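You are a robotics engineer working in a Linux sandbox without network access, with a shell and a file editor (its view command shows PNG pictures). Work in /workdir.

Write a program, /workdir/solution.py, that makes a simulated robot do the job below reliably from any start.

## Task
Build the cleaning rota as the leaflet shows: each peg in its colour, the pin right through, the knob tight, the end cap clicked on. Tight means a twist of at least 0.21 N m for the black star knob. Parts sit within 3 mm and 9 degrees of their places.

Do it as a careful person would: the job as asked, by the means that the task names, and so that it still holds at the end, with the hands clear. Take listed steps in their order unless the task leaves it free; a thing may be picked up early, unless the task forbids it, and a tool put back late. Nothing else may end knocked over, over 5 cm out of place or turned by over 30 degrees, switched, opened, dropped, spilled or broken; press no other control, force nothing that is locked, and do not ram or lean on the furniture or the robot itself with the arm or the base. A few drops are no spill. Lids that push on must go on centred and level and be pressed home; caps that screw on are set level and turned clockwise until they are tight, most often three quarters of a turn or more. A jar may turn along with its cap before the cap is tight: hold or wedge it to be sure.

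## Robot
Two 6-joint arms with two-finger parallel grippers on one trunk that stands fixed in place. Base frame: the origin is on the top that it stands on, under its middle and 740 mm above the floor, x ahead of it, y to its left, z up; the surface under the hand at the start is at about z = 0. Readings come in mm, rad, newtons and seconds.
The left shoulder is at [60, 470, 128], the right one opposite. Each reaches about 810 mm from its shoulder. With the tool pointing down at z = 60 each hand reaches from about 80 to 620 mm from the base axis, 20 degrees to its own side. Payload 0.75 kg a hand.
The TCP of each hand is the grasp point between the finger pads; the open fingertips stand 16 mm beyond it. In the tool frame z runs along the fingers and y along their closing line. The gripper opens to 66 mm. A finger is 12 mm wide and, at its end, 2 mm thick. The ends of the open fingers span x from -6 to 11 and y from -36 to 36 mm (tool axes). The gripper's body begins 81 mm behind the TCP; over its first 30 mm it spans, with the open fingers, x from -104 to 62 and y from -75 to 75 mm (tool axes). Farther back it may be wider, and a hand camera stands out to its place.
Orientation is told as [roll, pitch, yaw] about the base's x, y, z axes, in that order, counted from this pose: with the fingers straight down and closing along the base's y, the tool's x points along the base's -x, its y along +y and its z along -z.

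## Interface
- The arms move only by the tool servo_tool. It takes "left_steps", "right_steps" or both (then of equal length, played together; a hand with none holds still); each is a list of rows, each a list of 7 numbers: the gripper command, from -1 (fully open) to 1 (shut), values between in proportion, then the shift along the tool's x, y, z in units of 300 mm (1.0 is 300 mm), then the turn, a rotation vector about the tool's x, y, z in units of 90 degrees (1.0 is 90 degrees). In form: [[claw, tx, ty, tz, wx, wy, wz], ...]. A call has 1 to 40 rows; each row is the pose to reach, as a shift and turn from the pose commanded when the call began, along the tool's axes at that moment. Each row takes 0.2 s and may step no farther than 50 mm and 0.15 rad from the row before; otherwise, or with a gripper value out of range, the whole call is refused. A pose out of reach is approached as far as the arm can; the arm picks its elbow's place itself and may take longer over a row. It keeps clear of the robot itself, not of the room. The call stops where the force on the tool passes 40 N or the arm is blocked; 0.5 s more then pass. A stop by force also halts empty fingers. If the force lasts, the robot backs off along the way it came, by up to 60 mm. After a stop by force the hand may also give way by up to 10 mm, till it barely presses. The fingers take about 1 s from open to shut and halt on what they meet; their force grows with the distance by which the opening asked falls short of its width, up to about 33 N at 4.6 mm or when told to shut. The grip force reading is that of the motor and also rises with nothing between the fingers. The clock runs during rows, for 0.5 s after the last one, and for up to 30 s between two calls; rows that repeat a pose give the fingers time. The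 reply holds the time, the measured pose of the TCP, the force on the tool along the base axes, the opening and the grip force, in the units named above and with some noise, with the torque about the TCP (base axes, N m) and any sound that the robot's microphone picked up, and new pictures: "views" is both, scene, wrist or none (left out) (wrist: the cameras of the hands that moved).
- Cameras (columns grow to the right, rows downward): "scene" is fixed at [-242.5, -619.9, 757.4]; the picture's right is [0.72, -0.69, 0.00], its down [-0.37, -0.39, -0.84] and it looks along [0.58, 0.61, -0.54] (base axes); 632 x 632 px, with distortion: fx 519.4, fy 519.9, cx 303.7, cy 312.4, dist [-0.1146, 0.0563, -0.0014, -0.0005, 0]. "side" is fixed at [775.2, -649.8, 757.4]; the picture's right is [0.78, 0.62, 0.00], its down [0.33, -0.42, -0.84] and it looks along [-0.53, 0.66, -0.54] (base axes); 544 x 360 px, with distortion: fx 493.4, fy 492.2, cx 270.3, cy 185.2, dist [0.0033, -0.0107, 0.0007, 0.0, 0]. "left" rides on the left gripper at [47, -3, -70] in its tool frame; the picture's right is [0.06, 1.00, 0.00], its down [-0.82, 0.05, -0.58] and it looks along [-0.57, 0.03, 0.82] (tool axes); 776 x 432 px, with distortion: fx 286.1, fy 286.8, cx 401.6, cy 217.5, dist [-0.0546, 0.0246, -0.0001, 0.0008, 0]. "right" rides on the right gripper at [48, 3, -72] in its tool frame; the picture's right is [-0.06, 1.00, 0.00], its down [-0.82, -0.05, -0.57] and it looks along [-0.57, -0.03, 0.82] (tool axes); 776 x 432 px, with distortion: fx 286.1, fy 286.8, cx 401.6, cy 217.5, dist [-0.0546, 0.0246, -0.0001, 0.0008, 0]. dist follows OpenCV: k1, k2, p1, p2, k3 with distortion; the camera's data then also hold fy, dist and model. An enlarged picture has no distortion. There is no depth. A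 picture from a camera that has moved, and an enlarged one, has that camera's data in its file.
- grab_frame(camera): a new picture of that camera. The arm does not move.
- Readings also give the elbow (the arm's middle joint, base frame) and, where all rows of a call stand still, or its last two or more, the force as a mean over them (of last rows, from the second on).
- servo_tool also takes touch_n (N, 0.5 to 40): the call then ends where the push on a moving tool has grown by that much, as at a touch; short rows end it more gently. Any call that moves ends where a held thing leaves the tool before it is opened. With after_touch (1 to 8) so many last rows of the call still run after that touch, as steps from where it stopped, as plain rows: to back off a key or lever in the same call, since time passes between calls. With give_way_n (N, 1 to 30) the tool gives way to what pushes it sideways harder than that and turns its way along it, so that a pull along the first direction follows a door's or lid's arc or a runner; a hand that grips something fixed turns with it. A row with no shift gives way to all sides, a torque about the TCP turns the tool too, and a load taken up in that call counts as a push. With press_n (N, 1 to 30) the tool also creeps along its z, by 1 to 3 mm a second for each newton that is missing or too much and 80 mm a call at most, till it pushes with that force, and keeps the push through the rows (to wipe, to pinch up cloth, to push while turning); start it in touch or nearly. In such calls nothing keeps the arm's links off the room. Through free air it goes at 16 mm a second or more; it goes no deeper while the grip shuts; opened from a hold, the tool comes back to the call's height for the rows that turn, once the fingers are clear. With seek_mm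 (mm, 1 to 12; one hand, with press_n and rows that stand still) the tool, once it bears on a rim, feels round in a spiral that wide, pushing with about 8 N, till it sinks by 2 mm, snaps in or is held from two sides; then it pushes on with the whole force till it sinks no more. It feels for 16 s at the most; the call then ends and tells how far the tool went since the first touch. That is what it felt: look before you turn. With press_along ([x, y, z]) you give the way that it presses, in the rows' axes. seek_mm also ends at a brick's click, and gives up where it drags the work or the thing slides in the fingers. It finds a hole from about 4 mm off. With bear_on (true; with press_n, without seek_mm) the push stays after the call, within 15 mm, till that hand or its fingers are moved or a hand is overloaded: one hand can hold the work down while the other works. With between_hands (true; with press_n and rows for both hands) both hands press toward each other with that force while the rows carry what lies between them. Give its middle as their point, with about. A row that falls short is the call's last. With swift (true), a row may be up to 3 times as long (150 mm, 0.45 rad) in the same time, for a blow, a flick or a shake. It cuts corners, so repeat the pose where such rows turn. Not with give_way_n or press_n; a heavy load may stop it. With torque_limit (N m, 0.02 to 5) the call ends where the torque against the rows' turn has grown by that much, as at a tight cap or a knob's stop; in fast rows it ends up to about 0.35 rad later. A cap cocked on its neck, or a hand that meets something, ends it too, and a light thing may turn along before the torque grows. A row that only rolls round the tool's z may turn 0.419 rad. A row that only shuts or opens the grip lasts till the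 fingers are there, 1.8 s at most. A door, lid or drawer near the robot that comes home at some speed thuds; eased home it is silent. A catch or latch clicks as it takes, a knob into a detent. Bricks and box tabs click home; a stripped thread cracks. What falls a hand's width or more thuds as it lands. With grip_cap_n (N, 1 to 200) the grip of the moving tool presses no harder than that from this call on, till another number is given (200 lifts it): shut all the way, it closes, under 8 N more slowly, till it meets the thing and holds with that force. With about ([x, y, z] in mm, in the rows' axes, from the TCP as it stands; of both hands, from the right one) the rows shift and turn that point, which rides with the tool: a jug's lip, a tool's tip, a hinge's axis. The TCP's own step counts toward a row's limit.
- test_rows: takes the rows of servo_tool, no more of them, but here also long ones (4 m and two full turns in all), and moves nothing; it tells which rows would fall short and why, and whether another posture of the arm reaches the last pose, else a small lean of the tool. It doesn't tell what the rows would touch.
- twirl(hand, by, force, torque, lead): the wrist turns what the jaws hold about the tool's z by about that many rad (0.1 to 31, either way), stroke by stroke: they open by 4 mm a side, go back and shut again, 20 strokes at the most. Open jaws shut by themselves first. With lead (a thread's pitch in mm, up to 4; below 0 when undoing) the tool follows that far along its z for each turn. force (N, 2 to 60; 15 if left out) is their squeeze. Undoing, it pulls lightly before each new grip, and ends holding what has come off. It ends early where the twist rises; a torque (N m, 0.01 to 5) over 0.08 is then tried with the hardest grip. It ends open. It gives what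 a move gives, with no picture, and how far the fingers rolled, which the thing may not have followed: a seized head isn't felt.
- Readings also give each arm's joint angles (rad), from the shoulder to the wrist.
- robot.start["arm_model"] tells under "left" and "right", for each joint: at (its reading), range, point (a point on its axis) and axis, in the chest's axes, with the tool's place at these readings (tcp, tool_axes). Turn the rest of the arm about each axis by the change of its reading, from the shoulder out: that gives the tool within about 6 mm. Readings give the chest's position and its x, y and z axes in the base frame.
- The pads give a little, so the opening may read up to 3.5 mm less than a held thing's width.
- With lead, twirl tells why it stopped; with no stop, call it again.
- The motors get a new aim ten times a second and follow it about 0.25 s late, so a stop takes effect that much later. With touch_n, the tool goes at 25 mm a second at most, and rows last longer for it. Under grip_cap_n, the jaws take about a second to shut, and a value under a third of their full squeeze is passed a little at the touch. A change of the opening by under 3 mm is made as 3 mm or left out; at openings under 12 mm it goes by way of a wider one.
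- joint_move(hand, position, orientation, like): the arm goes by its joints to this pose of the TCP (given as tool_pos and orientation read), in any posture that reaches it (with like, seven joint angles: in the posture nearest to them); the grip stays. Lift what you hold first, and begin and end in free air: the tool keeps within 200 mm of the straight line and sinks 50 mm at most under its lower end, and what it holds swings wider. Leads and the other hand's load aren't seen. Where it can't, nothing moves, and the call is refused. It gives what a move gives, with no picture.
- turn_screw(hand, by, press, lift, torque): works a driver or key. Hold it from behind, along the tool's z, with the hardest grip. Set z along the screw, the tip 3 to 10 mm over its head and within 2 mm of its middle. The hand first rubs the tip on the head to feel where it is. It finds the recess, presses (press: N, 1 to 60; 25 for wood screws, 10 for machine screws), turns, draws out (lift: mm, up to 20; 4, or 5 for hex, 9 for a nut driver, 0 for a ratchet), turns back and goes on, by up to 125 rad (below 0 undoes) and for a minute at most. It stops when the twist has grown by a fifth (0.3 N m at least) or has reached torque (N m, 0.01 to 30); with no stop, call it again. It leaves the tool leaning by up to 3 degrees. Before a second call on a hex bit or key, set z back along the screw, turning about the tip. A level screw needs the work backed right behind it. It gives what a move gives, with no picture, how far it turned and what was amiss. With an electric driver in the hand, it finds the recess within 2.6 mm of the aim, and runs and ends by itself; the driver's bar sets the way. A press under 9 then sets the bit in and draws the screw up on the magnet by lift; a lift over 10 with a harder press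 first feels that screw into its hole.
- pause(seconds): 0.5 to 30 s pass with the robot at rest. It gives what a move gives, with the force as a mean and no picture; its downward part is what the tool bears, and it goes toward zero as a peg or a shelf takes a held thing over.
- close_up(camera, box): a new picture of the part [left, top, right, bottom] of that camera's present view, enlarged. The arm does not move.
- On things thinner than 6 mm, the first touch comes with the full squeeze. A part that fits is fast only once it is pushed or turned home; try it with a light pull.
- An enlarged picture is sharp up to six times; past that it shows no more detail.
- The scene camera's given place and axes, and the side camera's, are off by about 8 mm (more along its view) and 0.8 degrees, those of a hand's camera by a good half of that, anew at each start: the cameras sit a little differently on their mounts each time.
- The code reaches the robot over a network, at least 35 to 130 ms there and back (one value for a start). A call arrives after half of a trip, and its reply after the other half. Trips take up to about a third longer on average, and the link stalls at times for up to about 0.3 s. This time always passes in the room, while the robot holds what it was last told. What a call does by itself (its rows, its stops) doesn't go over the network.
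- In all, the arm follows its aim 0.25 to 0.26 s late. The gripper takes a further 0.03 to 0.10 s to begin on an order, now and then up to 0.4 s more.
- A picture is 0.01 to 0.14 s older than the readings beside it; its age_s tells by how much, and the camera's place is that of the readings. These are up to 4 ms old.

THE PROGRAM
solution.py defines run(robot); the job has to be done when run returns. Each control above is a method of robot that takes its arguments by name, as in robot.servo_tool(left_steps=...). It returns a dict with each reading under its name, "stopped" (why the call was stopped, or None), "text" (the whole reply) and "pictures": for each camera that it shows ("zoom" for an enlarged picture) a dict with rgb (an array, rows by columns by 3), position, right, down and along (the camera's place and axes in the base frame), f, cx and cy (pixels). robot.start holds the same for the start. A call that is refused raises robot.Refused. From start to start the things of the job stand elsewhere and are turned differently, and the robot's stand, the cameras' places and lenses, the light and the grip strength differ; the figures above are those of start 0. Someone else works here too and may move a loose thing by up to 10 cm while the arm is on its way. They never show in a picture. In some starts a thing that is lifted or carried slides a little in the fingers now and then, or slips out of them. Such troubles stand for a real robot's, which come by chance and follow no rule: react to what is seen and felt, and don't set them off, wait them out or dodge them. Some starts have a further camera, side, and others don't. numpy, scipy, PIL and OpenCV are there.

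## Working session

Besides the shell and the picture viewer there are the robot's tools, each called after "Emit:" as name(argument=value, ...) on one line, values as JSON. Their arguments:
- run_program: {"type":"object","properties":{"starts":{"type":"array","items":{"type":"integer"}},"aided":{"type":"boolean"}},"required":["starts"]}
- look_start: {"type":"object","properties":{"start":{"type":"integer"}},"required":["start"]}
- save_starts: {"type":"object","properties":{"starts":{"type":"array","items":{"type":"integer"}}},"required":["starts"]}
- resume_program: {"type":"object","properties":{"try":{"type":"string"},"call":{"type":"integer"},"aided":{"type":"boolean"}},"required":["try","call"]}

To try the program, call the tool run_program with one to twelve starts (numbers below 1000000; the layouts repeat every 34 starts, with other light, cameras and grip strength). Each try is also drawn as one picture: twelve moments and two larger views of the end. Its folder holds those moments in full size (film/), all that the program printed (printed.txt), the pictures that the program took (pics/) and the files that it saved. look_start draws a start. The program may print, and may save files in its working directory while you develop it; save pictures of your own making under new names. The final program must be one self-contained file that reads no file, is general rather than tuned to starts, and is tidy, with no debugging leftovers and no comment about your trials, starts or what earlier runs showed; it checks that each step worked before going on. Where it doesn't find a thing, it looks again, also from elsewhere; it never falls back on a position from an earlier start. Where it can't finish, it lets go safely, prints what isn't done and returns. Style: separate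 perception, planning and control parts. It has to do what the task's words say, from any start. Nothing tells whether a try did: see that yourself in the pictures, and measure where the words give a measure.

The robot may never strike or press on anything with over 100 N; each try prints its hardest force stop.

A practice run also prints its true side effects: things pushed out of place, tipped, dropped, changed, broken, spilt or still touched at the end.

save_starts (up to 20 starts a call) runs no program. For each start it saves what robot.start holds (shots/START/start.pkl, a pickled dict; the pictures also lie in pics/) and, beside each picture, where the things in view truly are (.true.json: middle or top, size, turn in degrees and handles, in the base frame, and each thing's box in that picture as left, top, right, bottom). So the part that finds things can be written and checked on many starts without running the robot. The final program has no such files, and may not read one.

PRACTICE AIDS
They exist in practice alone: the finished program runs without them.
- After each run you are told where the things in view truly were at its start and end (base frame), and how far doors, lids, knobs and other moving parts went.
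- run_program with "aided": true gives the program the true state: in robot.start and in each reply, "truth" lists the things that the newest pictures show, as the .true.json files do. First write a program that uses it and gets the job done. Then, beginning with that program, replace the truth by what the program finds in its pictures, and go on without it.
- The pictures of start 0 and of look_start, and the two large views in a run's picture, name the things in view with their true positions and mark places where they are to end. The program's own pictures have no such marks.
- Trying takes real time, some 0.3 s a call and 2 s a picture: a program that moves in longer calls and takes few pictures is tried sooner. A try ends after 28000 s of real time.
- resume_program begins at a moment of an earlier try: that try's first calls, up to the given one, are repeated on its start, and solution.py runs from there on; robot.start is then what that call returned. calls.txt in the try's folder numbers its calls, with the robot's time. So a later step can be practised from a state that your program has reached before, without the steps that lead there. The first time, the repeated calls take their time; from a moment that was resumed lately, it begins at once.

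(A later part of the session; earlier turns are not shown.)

```bash
cd /workdir; cat src/70_arm.py
```

```text
# ======================================================================================
# Control: one arm
# ======================================================================================

def reachable(angles):
    if not np.isfinite(angles).all():
        raise Setback("the pose is out of reach")
    return np.asarray(angles)


class Arm:
    """Drives one arm. Each joint sags under its load and trails its aim by a band of friction; the arm
    keeps track of where in that band each joint stands (slack) and aims past the goal accordingly."""

    WIDE = 66.0

    def __init__(self, robot, side):
        self.robot, self.side, self.sounds = robot, side, ""
        self.chain = Chain(robot.start["arm_model"][side], robot.start["chest position"])
        self.note(robot.start)
        picture = robot.start["pictures"][side]
        axes = Rotation.from_matrix(np.c_[picture["right"], picture["down"], picture["along"]])
        camera = pose(picture["position"], axes.as_matrix())
        self.hand = HandModel(self.chain, inverse(self.chain.forward(self.angles)) @ camera)
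        self.aim, self.slack, self.asked_opening = self.aim_for(self.angles), np.zeros(6), self.WIDE
        self.lack, self.glides = np.zeros(6), 0

    def note(self, reply):
        self.reply = reply  # DEV
        self.opening, self.push = reply[self.side + "_width"], reply[self.side + "_ft_force"][2]
        self.sounds += str(reply.get("heard") or "")
        self.angles = self.chain.read(*(reply[f"{self.side}_{key}"]
                                        for key in ("joint angles", "tool_pos", "orientation")))

    @property
    def tool(self):
        return self.hand.tool(self.angles)

    def band(self, angles):
        by_load = np.array([0, 1.4, 1.3, 0, 1.15, 0]) * abs(self.chain.load(angles))
        return 1e-3 * (np.array([2.2, 2, 1.85, 2.5, 2.9, 2.3]) + by_load)

    def aim_for(self, angles, slack=0.0):
        """What to aim at so that the joints come to rest at these angles."""
        return angles - 1e-3 * np.array([0, 2.4, 1.8, 3, 6, 0]) * self.chain.load(angles) + slack * self.band(angles)

    def rows(self, aims):
        steps = inverse(self.chain.forward(self.aim)) @ self.chain.forward(np.array(aims))
        claw = np.full(len(aims), 1 - 2 * min(self.asked_opening / self.WIDE, 1))
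        return np.c_[claw, steps[:, :3, 3] / 300, vector_of(steps[:, :3, :3]) / (np.pi / 2)].round(7).tolist()

    def send(self, control, aims, **arguments):
        """Gives the robot an order that leads through these aims. Returns whether a torque limit ended it."""
        try:
            reply = control(**arguments)
        except self.robot.Refused as refusal:
            raise Setback(refusal) from refusal
        self.note(reply)
        if stop := reply["stopped"] or "the arm fell short" * ("out of reach" in reply["text"]):
            TRACE("STOP", stop)  # DEV
            self.aim, self.slack = self.aim_for(self.angles), np.zeros(6)
            if "torque_limit" in arguments and "torque" in stop:
                return True
            raise Setback(stop)
        for aim in aims:
            self.aim, self.slack = aim, np.clip(self.slack + (aim - self.aim) / self.band(aim), -1, 1)
        return False

    def play(self, aims, **options):
        """Sends the arm through these joint aims, one to a row. Returns whether a torque limit ended it."""
        batches = np.split(reachable(aims), range(20, len(aims), 20))
        return any(self.send(self.robot.servo_tool, batch, **{self.side + "_steps": self.rows(batch)}, **options)
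                   for batch in batches)

    def glide(self, tool, point):
        """One short step down, made by the joints, which ends more exactly than a row. An order that
        turns the tool scatters more, so the later steps only bring one point of the tool to its place.
        From step to step, the arm learns what its aims lack."""
        def eased(new, old):
            return new if turns else shifted(old, apply(new, point) - apply(old, point))

        def outcome():
            pull = self.chain.solve(order) - self.lack - self.aim_for(self.angles)
            return self.angles + pull - np.clip(pull, -band, band)

        turns = self.glides < 3 or length(vector_of(tool[:3, :3] @ self.tool[:3, :3].T)) > 0.02
        goal, ahead = reachable(self.hand.solve(shifted(eased(tool, self.tool), np.outer([0, -20], UP))))
        slack, band = np.clip((ahead - self.angles) / 1.2e-3, -1, 1), self.band(goal)
        order = eased(self.chain.forward(self.aim_for(goal, slack) + self.lack), self.chain.forward(self.aim))
        for _ in range(2):
            order = shifted(order, 0.7 * (apply(tool, point) - apply(self.hand.tool(outcome()), point)))
        aim, expected, like = reachable(self.chain.solve(order)), outcome(), np.zeros(7)
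        like[Chain.JOINTS] = aim * self.chain.sign
        self.send(self.robot.joint_move, [aim], hand=self.side, position=order[:3, 3].tolist(), like=like.tolist(),
                  orientation=Rotation.from_matrix(order[:3, :3] @ TOOL_DOWN).as_euler("xyz").tolist())
        self.glides += 1
        self.lack += (expected - self.angles) / min(self.glides, 8)

    def look(self):
        reply = self.robot.servo_tool(**{self.side + "_steps": self.rows([self.aim])}, views="wrist")
        self.note(reply)
        return View(reply["pictures"][self.side], self.hand, self.angles, self.opening)

    def close_up(self, view, point):
        """An enlarged view of what the latest view shows round a point."""
        half = view.size // 6
        middle = view.project(point).clip(half, view.size - half).astype(int)
        left, top, right, bottom = box = np.r_[middle - half, middle + half].tolist()
        picture = self.robot.close_up(camera=self.side, box=box)["pictures"]["zoom"]
        enlarged = View(picture, self.hand, self.angles, self.opening)
        enlarged.exposure = enlarged.rgb.mean() / view.rgb[top:bottom, left:right].mean()
        return enlarged

    def set_fingers(self, opening):
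        self.asked_opening = opening
        self.play([self.aim] * 2)

    def ease(self):
        """Stops pressing on whatever the hand touches."""
        self.play([self.aim_for(self.angles)] * 2)
        self.slack = np.zeros(6)

    def roll(self, angle, sink=0.0, **options):
        """Turns the last joint, while the tool sinks by so much."""
        change = np.linalg.solve(self.chain.jacobian(self.angles), [0, 0, -sink, 0, 0, 0]) + [0, 0, 0, 0, 0, angle]
        return self.play(self.aim + np.outer(np.linspace(0.05, 1, 20), change), **options)

    def travel(self, route):
        """Follows straight lines between joint waypoints through free air, easing in and out."""
        path = [self.angles]
        for goal in reachable(route):
            tools = self.chain.forward(np.linspace(path[-1], goal, 11))
            steps = inverse(tools[:-1]) @ tools[1:]
            count = 10 * max(length(steps[:, :3, 3]).max() / 34, length(vector_of(steps[:, :3, :3])).max() / 0.105)
            path += list(np.linspace(path[-1], goal, int(count) + 2)[1:])
        path = [(2 * path[0] + path[1]) / 3, *path[1:-1], (path[-2] + 3 * path[-1]) / 4, path[-1], path[-1]]
        last, way, slack, aims = self.angles, np.zeros(6), self.slack, []
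        for angles in path:
            moves = abs(angles - last) > 1e-3
            way, last = np.where(moves, np.sign(angles - last), way), np.where(moves, angles, last)
            slack = np.clip(slack + way, -1, 1)
            aims.append(self.aim_for(last, slack))
        self.play(aims)
        self.aim, self.lack, self.glides = self.aim_for(self.angles, self.slack), np.zeros(6), 0

    def straight(self, shift, point, count):
        """Poses to aim at, none of them turned, that move a point of the tool in equal steps."""
        angles, slack, goals = self.angles, self.slack, [self.chain.forward(self.aim)]
        for _ in range(count):
            band, jacobian = self.band(angles), self.chain.jacobian(angles, point)
            per_mm, order = np.linalg.inv(jacobian)[:, :3], np.zeros(3)
            for _ in range(40):
                pull = slack * band + per_mm @ order
                moved = pull - np.clip(pull, -band, band)
                order += 0.7 * (self.hand.as_read(shift) / count - jacobian[:3] @ moved)
            angles, slack = angles + moved, (pull - moved) / band
            goals.append(shifted(goals[-1], order))
        return goals

    def slide(self, shift, point=PAD, step=12.0):
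        """Moves a point of the tool along a straight line, as far as the arm reaches."""
        start, *goals = self.straight(shift, point, int(length(shift) / step) + 1)
        # The motors ignore a row of about a millimetre, so a small one goes by a detour.
        order = (goals[-1] - start)[:3, 3]
        detour = [shifted(start, -1.4 * unit(order))] if length(order) < 1.4 else []
        aims = [aim for aim in self.chain.solve(np.array(detour + goals)) if self.chain.stretch(aim) < 0.997]
        if aims:
            self.play(aims + aims[-1:])

    def approach(self, point, target):
        """Slides a point of the tool slowly to a target. A sideways miss as small as the arm's own
        scatter is corrected only in part. Returns what is left to go."""
        miss = target - apply(self.tool, point)
        share = 1 - 0.2 / (0.2 + length(miss[:2]) ** 2)
        self.slide(miss * [share, share, 1], point, 4)
        return target - apply(self.tool, point)
```

```bash
cd /workdir; cat src/00_head.py src/10_geometry.py src/20_parts.py src/25_kit.py
```

```text
"""Builds the cleaning rota as its leaflet shows."""

import contextlib
import copy  # DEV
import dataclasses
import functools
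import itertools

import cv2
import numpy as np
from scipy import ndimage
from scipy.spatial import ConvexHull, cKDTree
from scipy.spatial.transform import Rotation


class Setback(Exception):
    """A step did not go as it should."""


# A picture that shows too little can also make a computation fail.
TROUBLES = (Setback, ArithmeticError, IndexError, ValueError, cv2.error)


# ======================================================================================
# Geometry and kinematics (lengths in mm, angles in rad, poses as 4 x 4 matrices)
# ======================================================================================

UP = np.array([0.0, 0.0, 1.0])
TOOL_DOWN = np.diag([-1.0, 1.0, -1.0])


def unit(v):
    v = np.asarray(v, float)
    return v / np.maximum(length(v)[..., None], 1e-12)


def length(v):
    return np.sqrt(np.einsum("...i,...i", v, v))


def wrap(angle):
    return (angle + np.pi) % (2 * np.pi) - np.pi


def heading(v):
    return np.arctan2(v[..., 1], v[..., 0])


def rot(axis, angle):
    """Rotation matrices about a coordinate axis (0, 1 or 2)."""
    angle = np.asarray(angle, float)
    i, j = (axis + 1) % 3, (axis + 2) % 3
    m = np.zeros(angle.shape + (3, 3))
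    m[..., axis, axis] = 1
    m[..., i, i] = m[..., j, j] = np.cos(angle)
    m[..., j, i] = np.sin(angle)
    m[..., i, j] = -m[..., j, i]
    return m


def rot_of(vector):
    return cv2.Rodrigues(np.asarray(vector, float))[0]


def vector_of(rotation):
    return Rotation.from_matrix(rotation).as_rotvec()


def angle_of(cosine):
    return np.arccos(np.clip(cosine, -1, 1))


def pose(position=(0, 0, 0), rotation=np.eye(3)):
    position, rotation = np.asarray(position, float), np.asarray(rotation, float)
    m = np.zeros(np.broadcast_shapes(position.shape[:-1], rotation.shape[:-2]) + (4, 4))
    m[..., :3, :3], m[..., :3, 3], m[..., 3, 3] = rotation, position, 1
    return m


def inverse(p):
    back = np.swapaxes(p[..., :3, :3], -1, -2)
    return pose(-(back @ p[..., :3, 3:])[..., 0], back)


def trued(p):
    """The pose without the rounding errors that pile up in products."""
    return pose(p[:3, 3], rot_of(vector_of(p[:3, :3])))


def apply(p, points):
    return np.asarray(points, float) @ p[:3, :3].T + p[:3, 3]


def shifted(p, shift):
    return pose(p[..., :3, 3] + shift, p[..., :3, :3])


def turned(p, rotation, about):
    """Pose p after a rotation about a point, both given in p's parent frame."""
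    return pose(about - rotation @ about, rotation) @ p


class Chain:
    """Closed-form kinematics of one arm: waist, shoulder, elbow and a spherical wrist."""

    JOINTS = [0, 1, 3, 4, 5, 6]

    def __init__(self, model, chest):
        at, limits, point, axis = (np.array(model[key])[self.JOINTS]
                                   for key in ("at", "range", "point", "axis"))
        upper, fore, hand = point[2] - point[1], point[4] - point[2], model["tcp"] - point[4]
        self.sign = np.sign([axis[0, 2], 1, 1, axis[3] @ fore, 1, axis[5] @ hand])
        self.low, self.high = np.sort(limits * self.sign[:, None]).T
        self.shoulder = point[1] + np.round(chest)
        self.upper, self.fore, self.hand = length(upper), length(fore), length(hand)
        self.bend = np.arctan2(upper @ np.cross(axis[1], UP), upper[2]) - at[1]

    def skeleton(self, q):
        """Elbow, wrist, the six joint axes and the tool's pose."""
        q = np.moveaxis(np.asarray(q, float), -1, 0)
        waist = rot(2, q[0])
        elbow = self.shoulder + self.upper * (waist @ rot(1, q[1] + self.bend))[..., 2]
        fore = waist @ rot(1, q[1] + q[2] - np.pi / 2) @ rot(0, q[3])
        wrist = elbow + self.fore * fore[..., 0]
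        tool = fore @ rot(1, q[4] + np.pi / 2) @ rot(2, q[5])
        axes = np.stack([waist[..., 2], waist[..., 1], waist[..., 1],
                         fore[..., 0], fore[..., 1], tool[..., 2]], -2)
        return elbow, wrist, axes, pose(wrist + self.hand * tool[..., 2], tool)

    def forward(self, q):
        return self.skeleton(q)[3]

    def stretch(self, q):
        """The distance from shoulder to wrist, as a share of the greatest."""
        return abs(self.upper + self.fore * np.exp(1j * (q[..., 2] - self.bend))) / (self.upper + self.fore)

    def jacobian(self, q, point=(0, 0, 0)):
        """Shift of a point of the tool (rows 0-2) and turn of the tool (rows 3-5) per joint."""
        elbow, wrist, axes, tool = self.skeleton(q)
        pivots = np.array([self.shoulder, self.shoulder, elbow, wrist, wrist, wrist])
        return np.vstack([np.cross(axes, apply(tool, point) - pivots).T, axes.T])

    def load(self, q):
        """Rough torque of the arm's own weight about each joint, in N m."""
        elbow, wrist, axes, tool = self.skeleton(q)
        hand = wrist + 100 * tool[..., :3, 2] - 15 * tool[..., :3, 0]
        at_wrist = 0.96 * (hand - wrist)
        at_elbow = at_wrist + 1.42 * (wrist - elbow)
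        at_shoulder = at_elbow + 2.25 * (elbow - self.shoulder)
        moments = np.stack([at_shoulder] * 2 + [at_elbow] + [at_wrist] * 3, -2)
        return 9.81e-3 * (np.cross(moments, -UP) * axes).sum(-1)

    def solve(self, tool):
        """Joint angles with the elbow up and the wrist bent forward; NaN where out of reach."""
        reach = tool[..., :3, 3] - self.hand * tool[..., :3, 2] - self.shoulder
        far = length(reach)
        with np.errstate(invalid="ignore"):
            lift = np.arccos((self.upper ** 2 + far ** 2 - self.fore ** 2) / (2 * self.upper * far))
            drop = np.arccos((self.fore ** 2 + far ** 2 - self.upper ** 2) / (2 * self.fore * far))
        waist, slope = heading(reach), np.arccos(reach[..., 2] / far)
        fore = rot(2, waist) @ rot(1, slope + drop - np.pi / 2)
        m = np.swapaxes(fore, -1, -2) @ tool[..., :3, :3]
        shoulder = slope - lift - self.bend
        return np.stack([waist, shoulder, slope + drop - shoulder,
                         np.arctan2(m[..., 1, 2], -m[..., 2, 2]),
                         angle_of(m[..., 0, 2]),
                         np.arctan2(m[..., 0, 1], -m[..., 0, 0])], -1)

    def read(self, angles, position, orientation):
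        """Joint angles, sharpened with the tool's pose, which is reported more finely."""
        q = np.array(angles)[self.JOINTS] * self.sign
        tool = self.forward(q)
        rotation = Rotation.from_euler("xyz", orientation).as_matrix() @ TOOL_DOWN
        miss = np.r_[position - tool[:3, 3], vector_of(rotation @ tool[:3, :3].T), np.zeros(6)]
        noise = np.repeat([0.12, 7e-4, 6e-4, 6e-4], 3)
        rows = np.vstack([self.jacobian(q), np.eye(6)]) / noise[:, None]
        return q + np.linalg.lstsq(rows, miss / noise, rcond=None)[0]



# ======================================================================================
# The kit: shapes in their built attitude, with the origin at the foot of the axis
# ======================================================================================

class Solid:
    """A convex piece of a shape. Only painted pieces are looked for in pictures."""

    def __init__(self, corners, paint=None):
        self.hull, self.paint = ConvexHull(corners), paint
        self.corners = self.hull.points[self.hull.vertices]
        self.planes = np.unique(self.hull.equations.round(5), axis=0).T.astype(np.float32)

    def beyond(self, points):
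        return points @ self.planes[:3] + self.planes[3]

    def hides(self, eye, points, margin):
        """Whether the piece, grown by the margin, lies between the eye and each point."""
        here, there = self.beyond(points) - margin, self.beyond(eye) - margin
        crossing = here / (here - there + 1e-9)
        return (np.where(here >= there, crossing, 0).max(1, initial=0)
                < np.where(here < there, crossing, 1).min(1, initial=1))

    def skin(self, spacing):
        """Points all over the surface."""
        points = []
        for face in self.hull.points[self.hull.simplices]:
            a, b, c = np.roll(face, 1 - length(face - np.roll(face, -1, 0)).argmin(), 0)
            side = np.linspace(b, c, int(2 * length(c - b) / spacing) + 2)
            points.append(np.linspace(side, a, int(2 * length(side - a).max() / spacing) + 2).reshape(-1, 3))
        points = np.vstack([self.corners] + points)
        return points[np.unique(points // spacing, axis=0, return_index=True)[1]]


class Shape:
    """Convex pieces, and marks on them: anticlockwise loops, each with the paint inside it."""

    def __init__(self, solids, marks=(), spacing=3.0):
        self.solids, self.marks, self.spacing = solids, list(marks), spacing
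        self.corners = np.vstack([solid.corners for solid in solids])
        self.middle = (self.corners.min(0) + self.corners.max(0)) / 2
        self.radius = length(self.corners - self.middle).max()
        self.height = self.corners[:, 2].max()

    def skin(self):
        return np.vstack([solid.skin(self.spacing) for solid in self.solids])

    def rims(self, place, project, spacing):
        """Points, directions and paints along the marks and round the painted pieces as seen."""
        loops = [(apply(place, loop), paint) for loop, paint in self.marks]
        for solid in self.solids:
            if solid.paint:
                corners = apply(place, solid.corners)
                rim = cv2.convexHull(project(corners).astype(np.float32), None, True, False)
                loops.append((corners[rim[:, 0]], solid.paint))
        found = []
        for loop, paint in loops:
            sides = np.diff(loop, axis=0, append=loop[:1])
            run = np.r_[0, np.cumsum(length(sides))]
            count = int(min(max(run[-1] / spacing, 8), 120))
            share, side = np.modf(np.interp((np.arange(count) + 0.5) / count * run[-1], run, range(len(run))))
            side = side.astype(int)
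            found.append((loop[side] + share[:, None] * sides[side], sides[side], [PAINTS.index(paint)] * count))
        return map(np.concatenate, zip(*found))

    def resting(self, tilt):
        """The pose in which the shape rests on level ground, tilted by so many degrees."""
        rotation = rot(0, np.radians(tilt))
        return pose(-(rotation @ self.middle) * [1, 1, 0] - (self.corners @ rotation[2]).min() * UP, rotation)

    def hides(self, place, eye, points, margin):
        """Whether the shape, at this place, lies between the eye and each point."""
        middle = apply(place, self.middle) - eye
        hidden = middle @ middle - (unit(points - eye) @ middle) ** 2 < (self.radius + 2) ** 2
        if hidden.any():
            eye, points = ((spot - place[:3, 3]) @ place[:3, :3] for spot in (eye, points[hidden]))
            hidden[hidden] = np.any([solid.hides(eye, points, margin) for solid in self.solids], 0)
        return hidden


class Thing:
    def __init__(self, shape, place=np.eye(4)):
        self.shape, self.place = shape, place

    @property
    def middle(self):
        return apply(self.place, self.shape.middle)


def clearance(things, points, limit=60.0):
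    """How far each point stays from the nearest of the things, up to a limit; negative inside."""
    flat = points.reshape(-1, 3)
    gaps, low, high = np.full(len(flat), limit), flat.min(0, initial=1e9), flat.max(0, initial=-1e9)
    for thing in things:
        corners = apply(thing.place, thing.shape.corners)
        first, last = corners.min(0) - limit, corners.max(0) + limit
        if (first < high).all() and (last > low).all():
            near = np.flatnonzero(flat[:, 2] < last[2])
            for axis in (1, 0):
                near = near[abs(flat[near, axis] - (first + last)[axis] / 2) < (last - first)[axis] / 2]
            local = apply(inverse(thing.place), flat[near]).astype(np.float32)
            gaps[near] = np.min([gaps[near]] + [solid.beyond(local).max(1) for solid in thing.shape.solids], 0)
    return gaps.reshape(points.shape[:-1])


def circle(radius, z, at=(0, 0)):
    angles = np.linspace(0, 2 * np.pi, 8 * int(2.5 + radius / 8), endpoint=False)
    return rot(2, angles) @ [radius, 0, 0] + [at[0], at[1], z]


def oblong(x0, x1, y0, y1, z):
    return np.array([[x0, y0, z], [x1, y0, z], [x1, y1, z], [x0, y1, z]], float)


def lathed(profile, paint=None, at=(0, 0)):
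    return Solid(np.vstack([circle(radius, z, at) for radius, z in profile]), paint)


def prism(foot, height, paint=None):
    return Solid(np.vstack([foot, foot + height * UP]), paint)


COLOURS = ["red", "orange", "yellow", "green", "blue", "purple", "black", "white"]
BOARD_TOP, DISC_TOP, POST_TOP, RACK_TOP, BLOCK_TOP = 18.0, 12.0, 110.0, 22.0, 30.0
LOCK = np.array([0.0, -33.0, 0.0])
SLOT = np.array([0.0, 123.0, BOARD_TOP])
SLOT_DEPTH = 10.0
RINGS = rot(2, np.radians(67.5 - 45 * np.arange(8))) @ [58.0, 0.0, 0.0]
RACK_HOLES = np.array([(x, y, 6.0) for x in (-69, -23, 23, 69) for y in (-24, 24)])
ARROW = np.array([[11, 13, 0], [-11, 13, 0], [-11, -40, 0], [0, -62, 0], [11, -40, 0]], float)

BOARD = Shape(
    [prism(oblong(-115, 115, -115, 135, 0), BOARD_TOP), lathed([(4, 18), (4, 108), (3, POST_TOP)]),
     lathed([(8.5, 18), (8.5, 25)], "red", LOCK), prism(oblong(-55, 55, -7.2, 7.2, 0) + SLOT, SLOT_DEPTH)],
    [(oblong(-110, 110, -110, 110, BOARD_TOP), "cream")]
    + [(oblong(75, 106, -0.6, 0.6, BOARD_TOP) @ turn, "ink") for turn in rot(2, np.arange(8) * np.pi / 4)])
DISC = Shape(
    [lathed([(78, 0), (78, DISC_TOP)], "wood"), lathed([(15, DISC_TOP), (15, 28)])],
    [(circle(16, DISC_TOP, at), paint) for at, paint in zip(RINGS, COLOURS)]
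    + [(circle(8, DISC_TOP, LOCK), "red"), (circle(4.8, 28), "ink")])
SPACER = Shape([lathed([(16, 0), (16, 8)])], [(circle(16, 8), "white"), (circle(16, 0), None), (circle(5.65, 8), None)])
POINTER = Shape([prism(ARROW, 8, "red")], [(circle(4.9, 8), None), (circle(4.9, 8, LOCK), None)])
PIN = Shape([lathed([(3.2, 0), (4, 1), (4, 43)], "steel"), lathed([(7.85, 57), (5.9, 59)], "steel"),
             lathed([(7.85, 43), (7.85, 57)], "steel")], [(circle(5.9, 59), None)])
COLLAR = Shape([lathed([(9.5, 0), (9.5, 20)], "black")], [(circle(5.65, 20), None)])
KNOB = Shape([lathed([(9, 0), (9, 5.5)]), lathed([(14.6, 5.5), (14.6, 15)], "black")], [(circle(4.2, 15), "ink")])
CAP = Shape([lathed([(8, 0), (8, 11.4), (5.6, 15.3)], "blue")], [(circle(4.2, 0)[::-1], "ink")])
PLATE = Shape([Solid(np.vstack([oblong(-50 + cut, 50 - cut, -3 + cut, 3 - cut, z)
                                for cut, z in ((0.7, 0), (0, 0.7), (0, 44.3), (0.7, 45))]), "teal")],
              [(np.array([[x, -2.3, z], [x, 2.3, z]]), None) for x in (-49.7, 49.7) for z in (0.3, 44.7)])
PEGS = {paint: Shape([lathed([(4.5, 0), (5.5, 1), (5.5, 16)], "wood"),
                      lathed([(10.5, 16), (10.5, 37), (9, 39)], paint)], [(circle(9, 39), None)])
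        for paint in COLOURS}
PEG_HOLE = Shape([lathed([(6.5, 4), (6.5, 16)])], [(circle(6.5, 16), None)])
RACK = Shape([prism(oblong(-90, 90, -45, 45, 0), RACK_TOP, "wood")])
STAND = Shape([prism(oblong(-58, 58, -18, 18, 0), 8, "wood"), prism(oblong(-58, 58, -7.5, 7.5, 8), 10)])
STAND_WITH_PLATE = Shape(STAND.solids + [prism(oblong(-50, 50, -3, 3, 8), 45, "teal")])
BLOCK = Shape([prism(oblong(-25, 25, -20, 20, 0), BLOCK_TOP, "wood")], [(circle(4.6, BLOCK_TOP), "ink")])
BLOCK_HOLE = Shape([Solid(BLOCK.corners)], BLOCK.marks)

# Sections of a finger, in tool axes: z, lowest and highest x, inner and outer y past half the opening.
FINGER = np.array([[16, -3, 7, 0.5, 2.5], [0, -8, 11.5, 0.5, 8], [-25, -18, 17.5, 2.5, 19],
                   [-36, -23, 20, 3.5, 25], [-45, -28, 28, 4, 29], [-58, -28, 28, 5, 29],
                   [-74, -21, 20, 5, 29]])

PAD = np.array([2.0, 0.0, 11.0])            # between the pads, where small things are held
FINGER_TIP = np.array([2.0, 0.0, 16.0])     # between the middles of the fingers' ends
FINGER_END = np.array([0.0, 0.0, 16.0])     # on the axis of the last joint, level with the fingers' ends


def finger_pieces(opening):
    sections = np.array([[[(x, side * (y + opening / 2), z) for x in (x0, x1) for y in (y0, y1)]
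                          for z, x0, x1, y0, y1 in FINGER] for side in (-1, 1)])
    return np.concatenate([sections[:, 1:], sections[:, :-1]], 2).reshape(-1, 8, 3)


SEATS = {"rack": RACK_HOLES, "stand": [8 * UP], "block": [5.5 * UP]}
TIGHT = 0.21            # N m
THREAD = 0.2            # mm that the knob sinks per rad
LOBE = np.pi / 4        # from one grip on the star knob to the next


@dataclasses.dataclass(eq=False)
class Part(Thing):
    name: str
    shape: Shape
    tilts: tuple = (0,)                 # attitudes that it may be found in, in degrees from upright
    holder: str = None                  # the holder that is made for it
    goal: tuple = (0, 0, 0)             # its built place, on the board
    entry: float = 0.0                  # how far above that place it begins to engage
    drop: float = 0.0                   # how far above that place it is let go
    guides: tuple = ("board",)          # what takes it, and what else it passes through
    width: float = 0.0                  # between the fingers
    hold: tuple = (0, 0, 0)             # the lowest point that the fingertips reach
    lead: float = 0.0                   # how far from there, toward the hand's camera, it is taken
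    pitch: int = 30                     # by how many degrees the fingers may point off its axis
    yaws: tuple = ()                    # the closing directions that suit it, unless it is round
    play: tuple = (0.7, 0.7, 1.5, 1.5, 1.5, 1.5)    # how it may shift and turn (degrees) once it is built
    care: float = 0.1                   # how much it matters that the arm moves exactly to fit it
    match: float = 0.25                 # the least score of a fit that shows it in its built place
    place: np.ndarray = None
    handled: bool = False               # it has been picked up
    built: bool = False                 # it sits on the board
    done: bool = False                  # and is fastened, if it has to be
    setbacks: int = 0
    refuted: tuple = ()                 # spots where a closer look did not show it

    @property
    def postures(self):
        return [self.shape.resting(tilt) for tilt in self.tilts]

    @property
    def is_peg(self):
        return self.holder == "rack"

    @property
    def host(self):
        return self.guides[0]

    @property
    def captive(self):
        """Whether it goes in too deep to be jolted out again."""
        return self.entry > 20

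    def doubts(self, spot):
        return sum(length((spot - refuted)[..., :2]) < 12 for refuted in self.refuted)


def make_parts():
    """The parts in the leaflet's order."""
    pegs = [Part(paint + " peg", PEGS[paint], (0, 90, 180), "rack", ring + 22 * UP, entry=16, drop=1.4,
                 guides=("disc",), width=21, hold=21 * UP, pitch=180, care=1) for paint, ring in zip(COLOURS, RINGS)]
    return [
        Part("spacer", SPACER, goal=18 * UP, entry=92, drop=14, width=32, hold=1.2 * UP, match=0.15),
        Part("disc", DISC, goal=26 * UP, entry=84, drop=1, width=29, hold=14 * UP, pitch=15,
             yaws=tuple(np.arange(22.5, 360, 45)), play=(0.8, 0.8, 0.7, 0.2, 0.2, 2.5), match=0.4),
        Part("pointer", POINTER, goal=54 * UP, entry=56, drop=0.3, width=22, hold=(0, -16, 1.2), yaws=(90, -90),
             play=(0.6, 0.6, 1, 3.5, 1.5, 3.5)),
        Part("pin", PIN, (84.5, 180, 38, 60), "block", LOCK + 19 * UP, entry=43, drop=6,
             guides=("board", "disc", "pointer"), width=16, hold=44.5 * UP, pitch=137),
        *pegs,
        Part("collar", COLLAR, (0, 90), goal=62 * UP, entry=48, drop=4, width=19, hold=4 * UP, pitch=137),
        Part("knob", KNOB, (0, 90), goal=82 * UP, entry=28, drop=8, width=29, hold=2.5 * UP, pitch=60,
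             play=(0.5, 0.5, 3, 1, 1, 0)),
        Part("cap", CAP, (0, 90, 180), goal=101.5 * UP, entry=8.5, drop=1.5, width=16, hold=2 * UP, pitch=143),
        Part("plate", PLATE, (0, 90), "stand", SLOT, entry=SLOT_DEPTH, drop=1,
             width=6, hold=27 * UP, lead=14, pitch=45, yaws=(0, 180))]
```

```bash
cd /workdir; cat src/50_scene.py
```

```text
class Scene:
    """What is known of the things on the table."""

    def __init__(self, parts, shoulders):
        self.board, self.parts = Part("board", BOARD, play=(1.5, 1.5, 0.7, 0.1, 0.1, 1), match=0.48), parts
        self.named = {thing.name: thing for thing in [self.board, *parts]}
        self.holders = [Part("rack", RACK), Part("stand", STAND), Part("block", BLOCK)]
        self.trunk = [Thing(Shape([lathed([(48, 0), (48, 70)]), lathed([(32, 0), (32, 900)])]))]
        self.trunk += [Thing(Shape([lathed([(117, 0), (117, 86)], None, at)])) for at in shoulders]
        self.clutter, self.foreign = [], np.zeros(Votes.SIZE[:2], bool)
        self.forget()

    def forget(self):
        """Drops what was known of everything but the board and what is built on it."""
        self.fixed, self.bare, self.tidy = self.trunk[:], np.zeros(Votes.SIZE[:2]), np.ones(Votes.SIZE[:2])
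        for thing in self.holders + self.parts:
            if not thing.built:
                thing.place = None

    def things(self, *left_out):
        return [thing for thing in [self.board, *self.holders, *self.parts, *self.fixed]
                if thing.place is not None and thing not in left_out]

    def obstacles(self, *left_out):
        return self.things(*left_out) + self.clutter

    def goal(self, part, host="board"):
        """The built place of a part, reckoned from the board or from another part."""
        return self.named[host].place @ pose(np.subtract(part.goal, self.named[host].goal))

    def lane(self, part, height):
        """The pose that a part has to have at some height above its built place."""
        if part.shape is PIN:
            return self.pin_lane(part, height)
        if part.is_peg:
            return self.peg_lane(part, height)
        # A pointer that is let go snug against the post does not droop.
        snug = 1.4 * unit(LOCK) * (part.shape is POINTER and height < 3)
        return self.goal(part, part.host) @ pose(height * UP + snug)

    def pin_lane(self, pin, height):
        """The pin leans with a drooping pointer, which would otherwise clamp it, and on its way
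        down it draws the holes of the pointer, the disc and the socket into line."""
        socket, disc, pointer = (inverse(self.board.place) @ self.named[name].place @ pose(LOCK + 4 * UP)
                                 for name in pin.guides)
        bearing = np.interp(height, [8, 14, 23, 30], [heading(hole[:3, 3]) for hole in (socket, disc, disc, pointer)])
        lean, z = np.clip(pointer[2, 1] - 0.12, 0, 0.045), pin.goal[2] + height
        radius = length(pointer[:2, 3]) + lean * (z - pointer[2, 3])
        return self.board.place @ pose(rot(2, bearing) @ [radius, 0, z], rot(0, lean))

    def peg_lane(self, peg, height):
        """Once in its hole, a peg keeps to the inner side, where rubbing does not rock the disc. On its
        way down it turns the disc back if that has crept round within the play of the pin."""
        disc = self.named["disc"]
        skew = (inverse(self.board.place) @ disc.place)[1, 0]
        back = (skew + 0.005 * np.sign(skew)) * (abs(skew) > 0.022) * np.interp(height, [2, 12], [1, 0])
        inward = -0.35 * unit(peg.goal * [1, 1, 0]) * (height < peg.entry - 2)
        return disc.place @ pose(rot(2, -back) @ (peg.goal - disc.goal) + inward + height * UP)

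    def rise(self, part, place):
        """By how much, at most, a part at this place stands above its built place."""
        off = inverse(self.goal(part, part.host)) @ place
        return (apply(off, part.shape.corners) - part.shape.corners)[:, 2].max()

    def is_home(self, part, place):
        """Whether a part at this place sits in or on what takes it."""
        off = inverse(self.goal(part, part.host)) @ place
        *aside, above = apply(off, part.shape.middle) - part.shape.middle
        return (np.hypot(*aside) < 3 + 4 * part.captive and above > -4 and off[2, 2] > 0.95
                and self.rise(part, place) < (16 if part.captive else 4.5 if part.shape is CAP else 3)
                and (not part.yaws or abs(off[0, 0]) > 0.95))

    def is_missed(self, part, views):
        """Whether the views show the empty hole of a peg, whose ring alone looks much like the peg."""
        if not part.is_peg:
            return False
        hole = Thing(PEG_HOLE, self.goal(part, "disc"))
        fit = Fit(PEG_HOLE, hole.place, views, [0.5, 0.5, 0, 0, 0, 0],
                  screens=neighbours(hole, self.things(part, self.named["disc"]))).refine()
        if fit.score > 0.5: TRACE("  hole", part.name, fit)  # DEV
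        return fit.seen > 0.5 and fit.score > 0.56

    def dip(self, peg, view, screens):
        """The angle by which a view shows the disc rocked over the spacer's rim toward a peg's hole."""
        disc = self.named["disc"]
        hinge = disc.place @ pose(rotation=rot(2, heading(peg.goal))) @ pose([16, 0, 0])
        fit = Fit(DISC, disc.place, [view], [0.6, 0.6, 0.15, 0.5, 1.5, 1], hinge,
                  [*screens, *neighbours(disc, self.things(disc))]).refine()
        TRACE("  dip", fit, "%.2f" % np.degrees(fit.twist[4] * fit.spread[4]), fit.twist * fit.spread * [1, 1, 1, 57, 57, 57])  # DEV
        return fit.twist[4] * fit.spread[4]

    def move(self, thing, place):
        for part in self.parts:
            if part.built and thing.name in ("board", part.host):
                part.place = place @ inverse(thing.place) @ part.place
        thing.place = place

    def track(self, thing, views, least=None, screens=(), close_up=None):
        """Corrects the place of a thing from new views, unless it is hidden in them.
        Returns False if they show that it is not there."""
        screens = [*screens, *neighbours(thing, self.things(thing))]
        if thing.built or thing is self.board:
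            spread, frame, wider = np.array(thing.play), thing.place, 3
        else:
            turn = 3 if thing.yaws or abs(thing.place[2, 2]) < 0.9 else 0
            spread, frame, wider = np.array([2, 2, 0.2, 0, 0, turn]), None, [3, 3, 1, 0, 0, 3]
        near, far = (Fit(thing.shape, thing.place, views, spread * scale, frame, screens).search().refine()
                     for scale in (1, wider))
        fit = far if far.score > near.score + 0.08 and far.seen > 0.5 * near.seen else near
        TRACE("  track", thing.name, "FAR" * (fit is far), fit, fit.twist * fit.spread * [1, 1, 1, 57, 57, 57])  # DEV
        if fit.seen > 0.05 and fit.score > (least or thing.match):
            self.move(thing, (fit.refine(close_up) if close_up else fit).place)
            if close_up: TRACE("   zoom", fit, fit.twist * fit.spread * [1, 1, 1, 57, 57, 57])  # DEV
            return True
        return fit.seen < 0.1

    def confirm(self, part, views):
        """Whether the views show a part in its built place."""
        return not self.is_missed(part, views) and self.track(part, views) and self.is_home(part, part.place)

    def review(self, views):
        """Follows the built parts, and takes back those that have not stayed in their places. Returns these."""
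        astray = [part for part in self.parts
                  if part.built and not self.confirm(part, views) and not (part.captive and part.done)]
        for part in astray:
            part.built = part.done = False
        return astray

    def grounds(self, part, others):
        """Maps of the height of what a part may rest on, each with how likely that is."""
        table, tops = self.bare.copy(), np.full_like(self.bare, np.nan)
        for thing in others:
            corners = apply(thing.place, thing.shape.solids[0].corners)
            under = Votes.footprint([corners])
            table[under] = np.nan
            if thing.shape in (BOARD, DISC, RACK):
                tops[under] = corners[:, 2].max()
        return [(table, 1.0), (tops, 1.0 if part.handled else 0.7)] if part in self.parts else [(table, 1.0)]

    def seats(self, part, views):
        """The places that holders and the board have for a part."""
        seats = [holder.place @ pose(seat) for holder in self.holders
                 if holder.place is not None and holder.name == part.holder for seat in SEATS[holder.name]]
        if part.handled and self.named[part.host].place is not None and not self.is_missed(part, views):
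            seats += [shifted(self.goal(part, part.host), height * UP) for height in ((0, 9) if part.is_peg else (0,))]
        return seats

    def is_decoy(self, part, place):
        """Whether what looks like a part at this place is known to be something else."""
        if part.handled and Votes.read(self.foreign, apply(place, part.shape.middle)):
            return True
        return (part.is_peg and self.named["disc"].place is not None and abs(place[2, 2]) > 0.9
                and length((place - self.goal(part, "disc"))[:2, 3]) < 20)

    def sightings(self, part, votes, others):
        """Fits of the part at its likeliest places."""
        top, guesses, fits = part.shape.solids[-1], [], []
        likely = np.minimum(self.tidy / 0.85, 1) * 0.6 ** part.doubts(votes.spots(0))
        for (ground, odds), posture in itertools.product(self.grounds(part, others), part.postures):
            vacant = [(merit, place) for merit, place in votes.guesses(part.shape, posture, ground, likely ** 2)
                      if is_vacant(Thing(part.shape, place), others) and not self.is_decoy(part, place)]
            guesses += [(odds * merit * 0.85 ** rank, odds, place) for rank, (merit, place) in enumerate(vacant)]
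        guesses.sort(key=lambda guess: -guess[0])
        guesses = [guess[1:] for guess in guesses[:8] if guess[0] > 0.45 * guesses[0][0]]
        guesses += [(1.05 if part.handled else 1.25, place) for place in self.seats(part, votes.views)
                    if not part.is_peg or votes.read(votes.share(top.paint), apply(place, top.corners.mean(0))) > 0.1]
        if part.place is not None:
            guesses.append((1.0, part.place))
        for odds, place in guesses:
            screens, turn = neighbours(Thing(part.shape, place), others), 250 / part.shape.radius
            fit = Fit(part.shape, place, votes.views, [2.5, 2.5, 0.4, 0, 0, turn], screens=screens).search(200).refine()
            if part.handled:
                askew = Fit(part.shape, fit.place, votes.views, [3, 3, 3, turn, turn, turn], screens=screens)
                fit = askew if askew.search().refine().score > fit.score + 0.06 else fit
            if 0.3 < place[2, 2] < 0.95 and clearance(set(others) - set(self.fixed), apply(place, top.corners)).min() > 6:
                odds /= 2       # it would lean on nothing
            if part.shape is BLOCK:
                odds *= min(Fit(BLOCK_HOLE, fit.place, votes.views, [1, 1, 0, 0, 0, 0]).refine().score / 0.7, 1) ** 2
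            fit.score *= odds * votes.read(likely, apply(fit.place, part.shape.middle))
            fits.append(fit)
        return fits

    def find(self, parts, votes, least):
        """Gives each place to the part that matches it best."""
        fits = [(part, fit) for part in parts for fit in self.sightings(part, votes, self.things())]
        self.fits = fits  # DEV
        for part, fit in sorted(fits, key=lambda pair: -pair[1].score):
            home = part.handled and self.is_home(part, fit.place)
            if part.place is None and fit.score > least and (home or is_vacant(fit, self.things())):
                part.place, part.built = fit.place, home
                part.score = fit.score  # DEV

    def find_board(self, votes):
        fits = [fit for fit in self.sightings(self.board, votes, self.fixed) if fit.score > 0.3]
        if not fits:
            raise Setback("the board is not to be seen")
        # Only the socket tells the quarter turns of the sheet apart, until the disc hides it.
        places = max(fits, key=lambda fit: fit.score).place @ pose(rotation=rot(2, np.arange(4) * np.pi / 2))
        if self.named["disc"].handled:
            merits = places[:, :3, 0] @ self.board.place[:3, 0]
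        else:
            merits = [sum(votes.read(votes.share("red"), spot) for spot in apply(place, circle(6, 24, LOCK)))
                      for place in places]
        self.move(self.board, places[np.argmax(merits)])

    def take_stock(self, votes):
        """Finds all that is not built yet, and whatever else stands on the table."""
        rack, stand, block = self.holders
        loose, plate = [part for part in self.parts if not part.built], self.named["plate"]
        # The title faces the robot at first; its outline alone does not tell its front from its back.
        back = [1, 0, 0] if plate.place is None else plate.place[:3, 1]
        self.forget()
        self.find([rack] + [part for part in loose if part.shape is DISC], votes, 0.3)
        self.map_leaflets(votes)
        stand.shape = STAND_WITH_PLATE
        self.find([stand], votes, 0.25)
        stand.shape = STAND
        self.map_tidiness(votes)
        self.find([block], votes, 0.3)
        self.bare[ndimage.binary_dilation(self.covered(votes, 36), iterations=2)] = np.nan
        self.map_tidiness(votes)
        self.find([part for part in loose if part.shape is not DISC], votes, 0.2)
        self.map_clutter(votes)
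        if plate.place is not None and plate.place[:3, 1] @ back < 0:
            plate.place = plate.place @ pose(rotation=rot(2, np.pi))

    def footprints(self, margin):
        covered = Votes.footprint([apply(thing.place, thing.shape.corners) for thing in self.things()])
        return ndimage.binary_dilation(covered, np.ones((3, 3)), int(margin / Votes.CELL[0]))

    def covered(self, votes, width):
        """Where unknown things of at least this width hide the table."""
        cells = int(width / Votes.CELL[0])
        return ndimage.binary_opening((votes.heights() > 0) & ~self.footprints(6), np.ones((cells, cells)))

    def map_tidiness(self, votes):
        """How much of what lies round each spot is bare table or a known thing."""
        known = 1.0 * ((votes.share("table")[..., 0] > 0.15) | self.footprints(6))
        outer, inner = (size ** 2 * ndimage.uniform_filter(known, size) for size in (27, 15))
        self.tidy = (outer - inner) / (27 ** 2 - 15 ** 2)

    def map_leaflets(self, votes):
        """Whatever covers the table broadly up to its far edge is taken as a sheet leaning away."""
        broad = self.covered(votes, 51)
        spots = votes.spots(0)
        far = spots[:, 0, 0] < 660
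        behind = np.cumprod(broad[far][::-1], 0)[::-1]
        patches, count = ndimage.label(behind * ~behind[spots[far, 0, 0] < 430].any(0))
        for patch in range(1, count + 1):
            foot = rim_of(spots[far][patches == patch], 2)
            self.fixed.append(Thing(Shape([Solid(np.vstack([foot, foot + [173, 0, 300]]))])))
        self.bare[Votes.footprint([thing.shape.corners for thing in self.fixed])] = np.nan

    def map_clutter(self, votes):
        heights, spots = votes.heights(), votes.spots(0)
        patches = ndimage.label(ndimage.binary_opening((heights > 6) & ~self.footprints(6), np.ones((3, 3))))[0]
        strange = np.isin(patches, patches[~self.footprints(21)]) & (patches > 0) & (spots[..., 0] > 0)
        if not any(part.handled for part in self.parts):
            self.foreign = ndimage.binary_dilation(strange, iterations=2)
        tiles = (patches * 1e4 + spots[..., :2] // 120 @ [100, 1])[strange]
        self.clutter = [Thing(Shape([prism(rim_of(spots[strange][tiles == tile], 2),
                                           np.percentile(heights[strange][tiles == tile], 80))]))
                        for tile in np.unique(tiles)]


def rim_of(spots, margin):
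    """A coarse convex outline round some spots on the table."""
    grown = (spots[:, None] + oblong(-margin, margin, -margin, margin, 0)).reshape(-1, 3)
    rim = cv2.approxPolyDP(cv2.convexHull(grown[:, :2].astype(np.float32)), 1.5, True)[:, 0]
    return np.c_[rim, np.zeros(len(rim))]


def is_vacant(thing, others):
    """Whether the core of a thing's top piece is clear of the others."""
    corners = apply(thing.place, thing.shape.solids[-1].corners)
    return clearance(others, (corners + corners.mean(0)) / 2, 5.0).min() > 0


def neighbours(thing, others):
    return [other for other in others
            if length(other.middle - thing.middle) < other.shape.radius + thing.shape.radius + 85]


def track_load(load, view, close_up=None):
    """Corrects where a held thing sits in the tool's frame. Returns False if it has clearly slid."""
    def fit(spread):
        return Fit(load.shape, view.tool @ load.place, [view], spread, view.tool @ pose(PAD), lenient=True)

    steady = fit([0.7, 0.3, 0.6, 0.5, 1.2, 0.5]).refine()
    slid = fit([3, 0.3, 3, 3 if load.shape is PLATE else 0.5, 8, 4 if load.shape is DISC else 0.5]).search().refine()
    best = slid if slid.score > steady.score + 0.1 + 0.005 * slid.twist @ slid.twist else steady
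    TRACE("  held", steady, steady.twist * steady.spread * [1, 1, 1, 57, 57, 57], "SLID" if best is slid else "or", slid, slid.twist * slid.spread * [1, 1, 1, 57, 57, 57])  # DEV
    if close_up: TRACE("   zoom", copy.copy(best).refine(close_up), (copy.copy(best).refine(close_up).twist - best.twist) * best.spread * [1, 1, 1, 57, 57, 57])  # DEV
    load.place = inverse(view.tool) @ (best.refine(close_up) if close_up else best).place
    return best is steady
```

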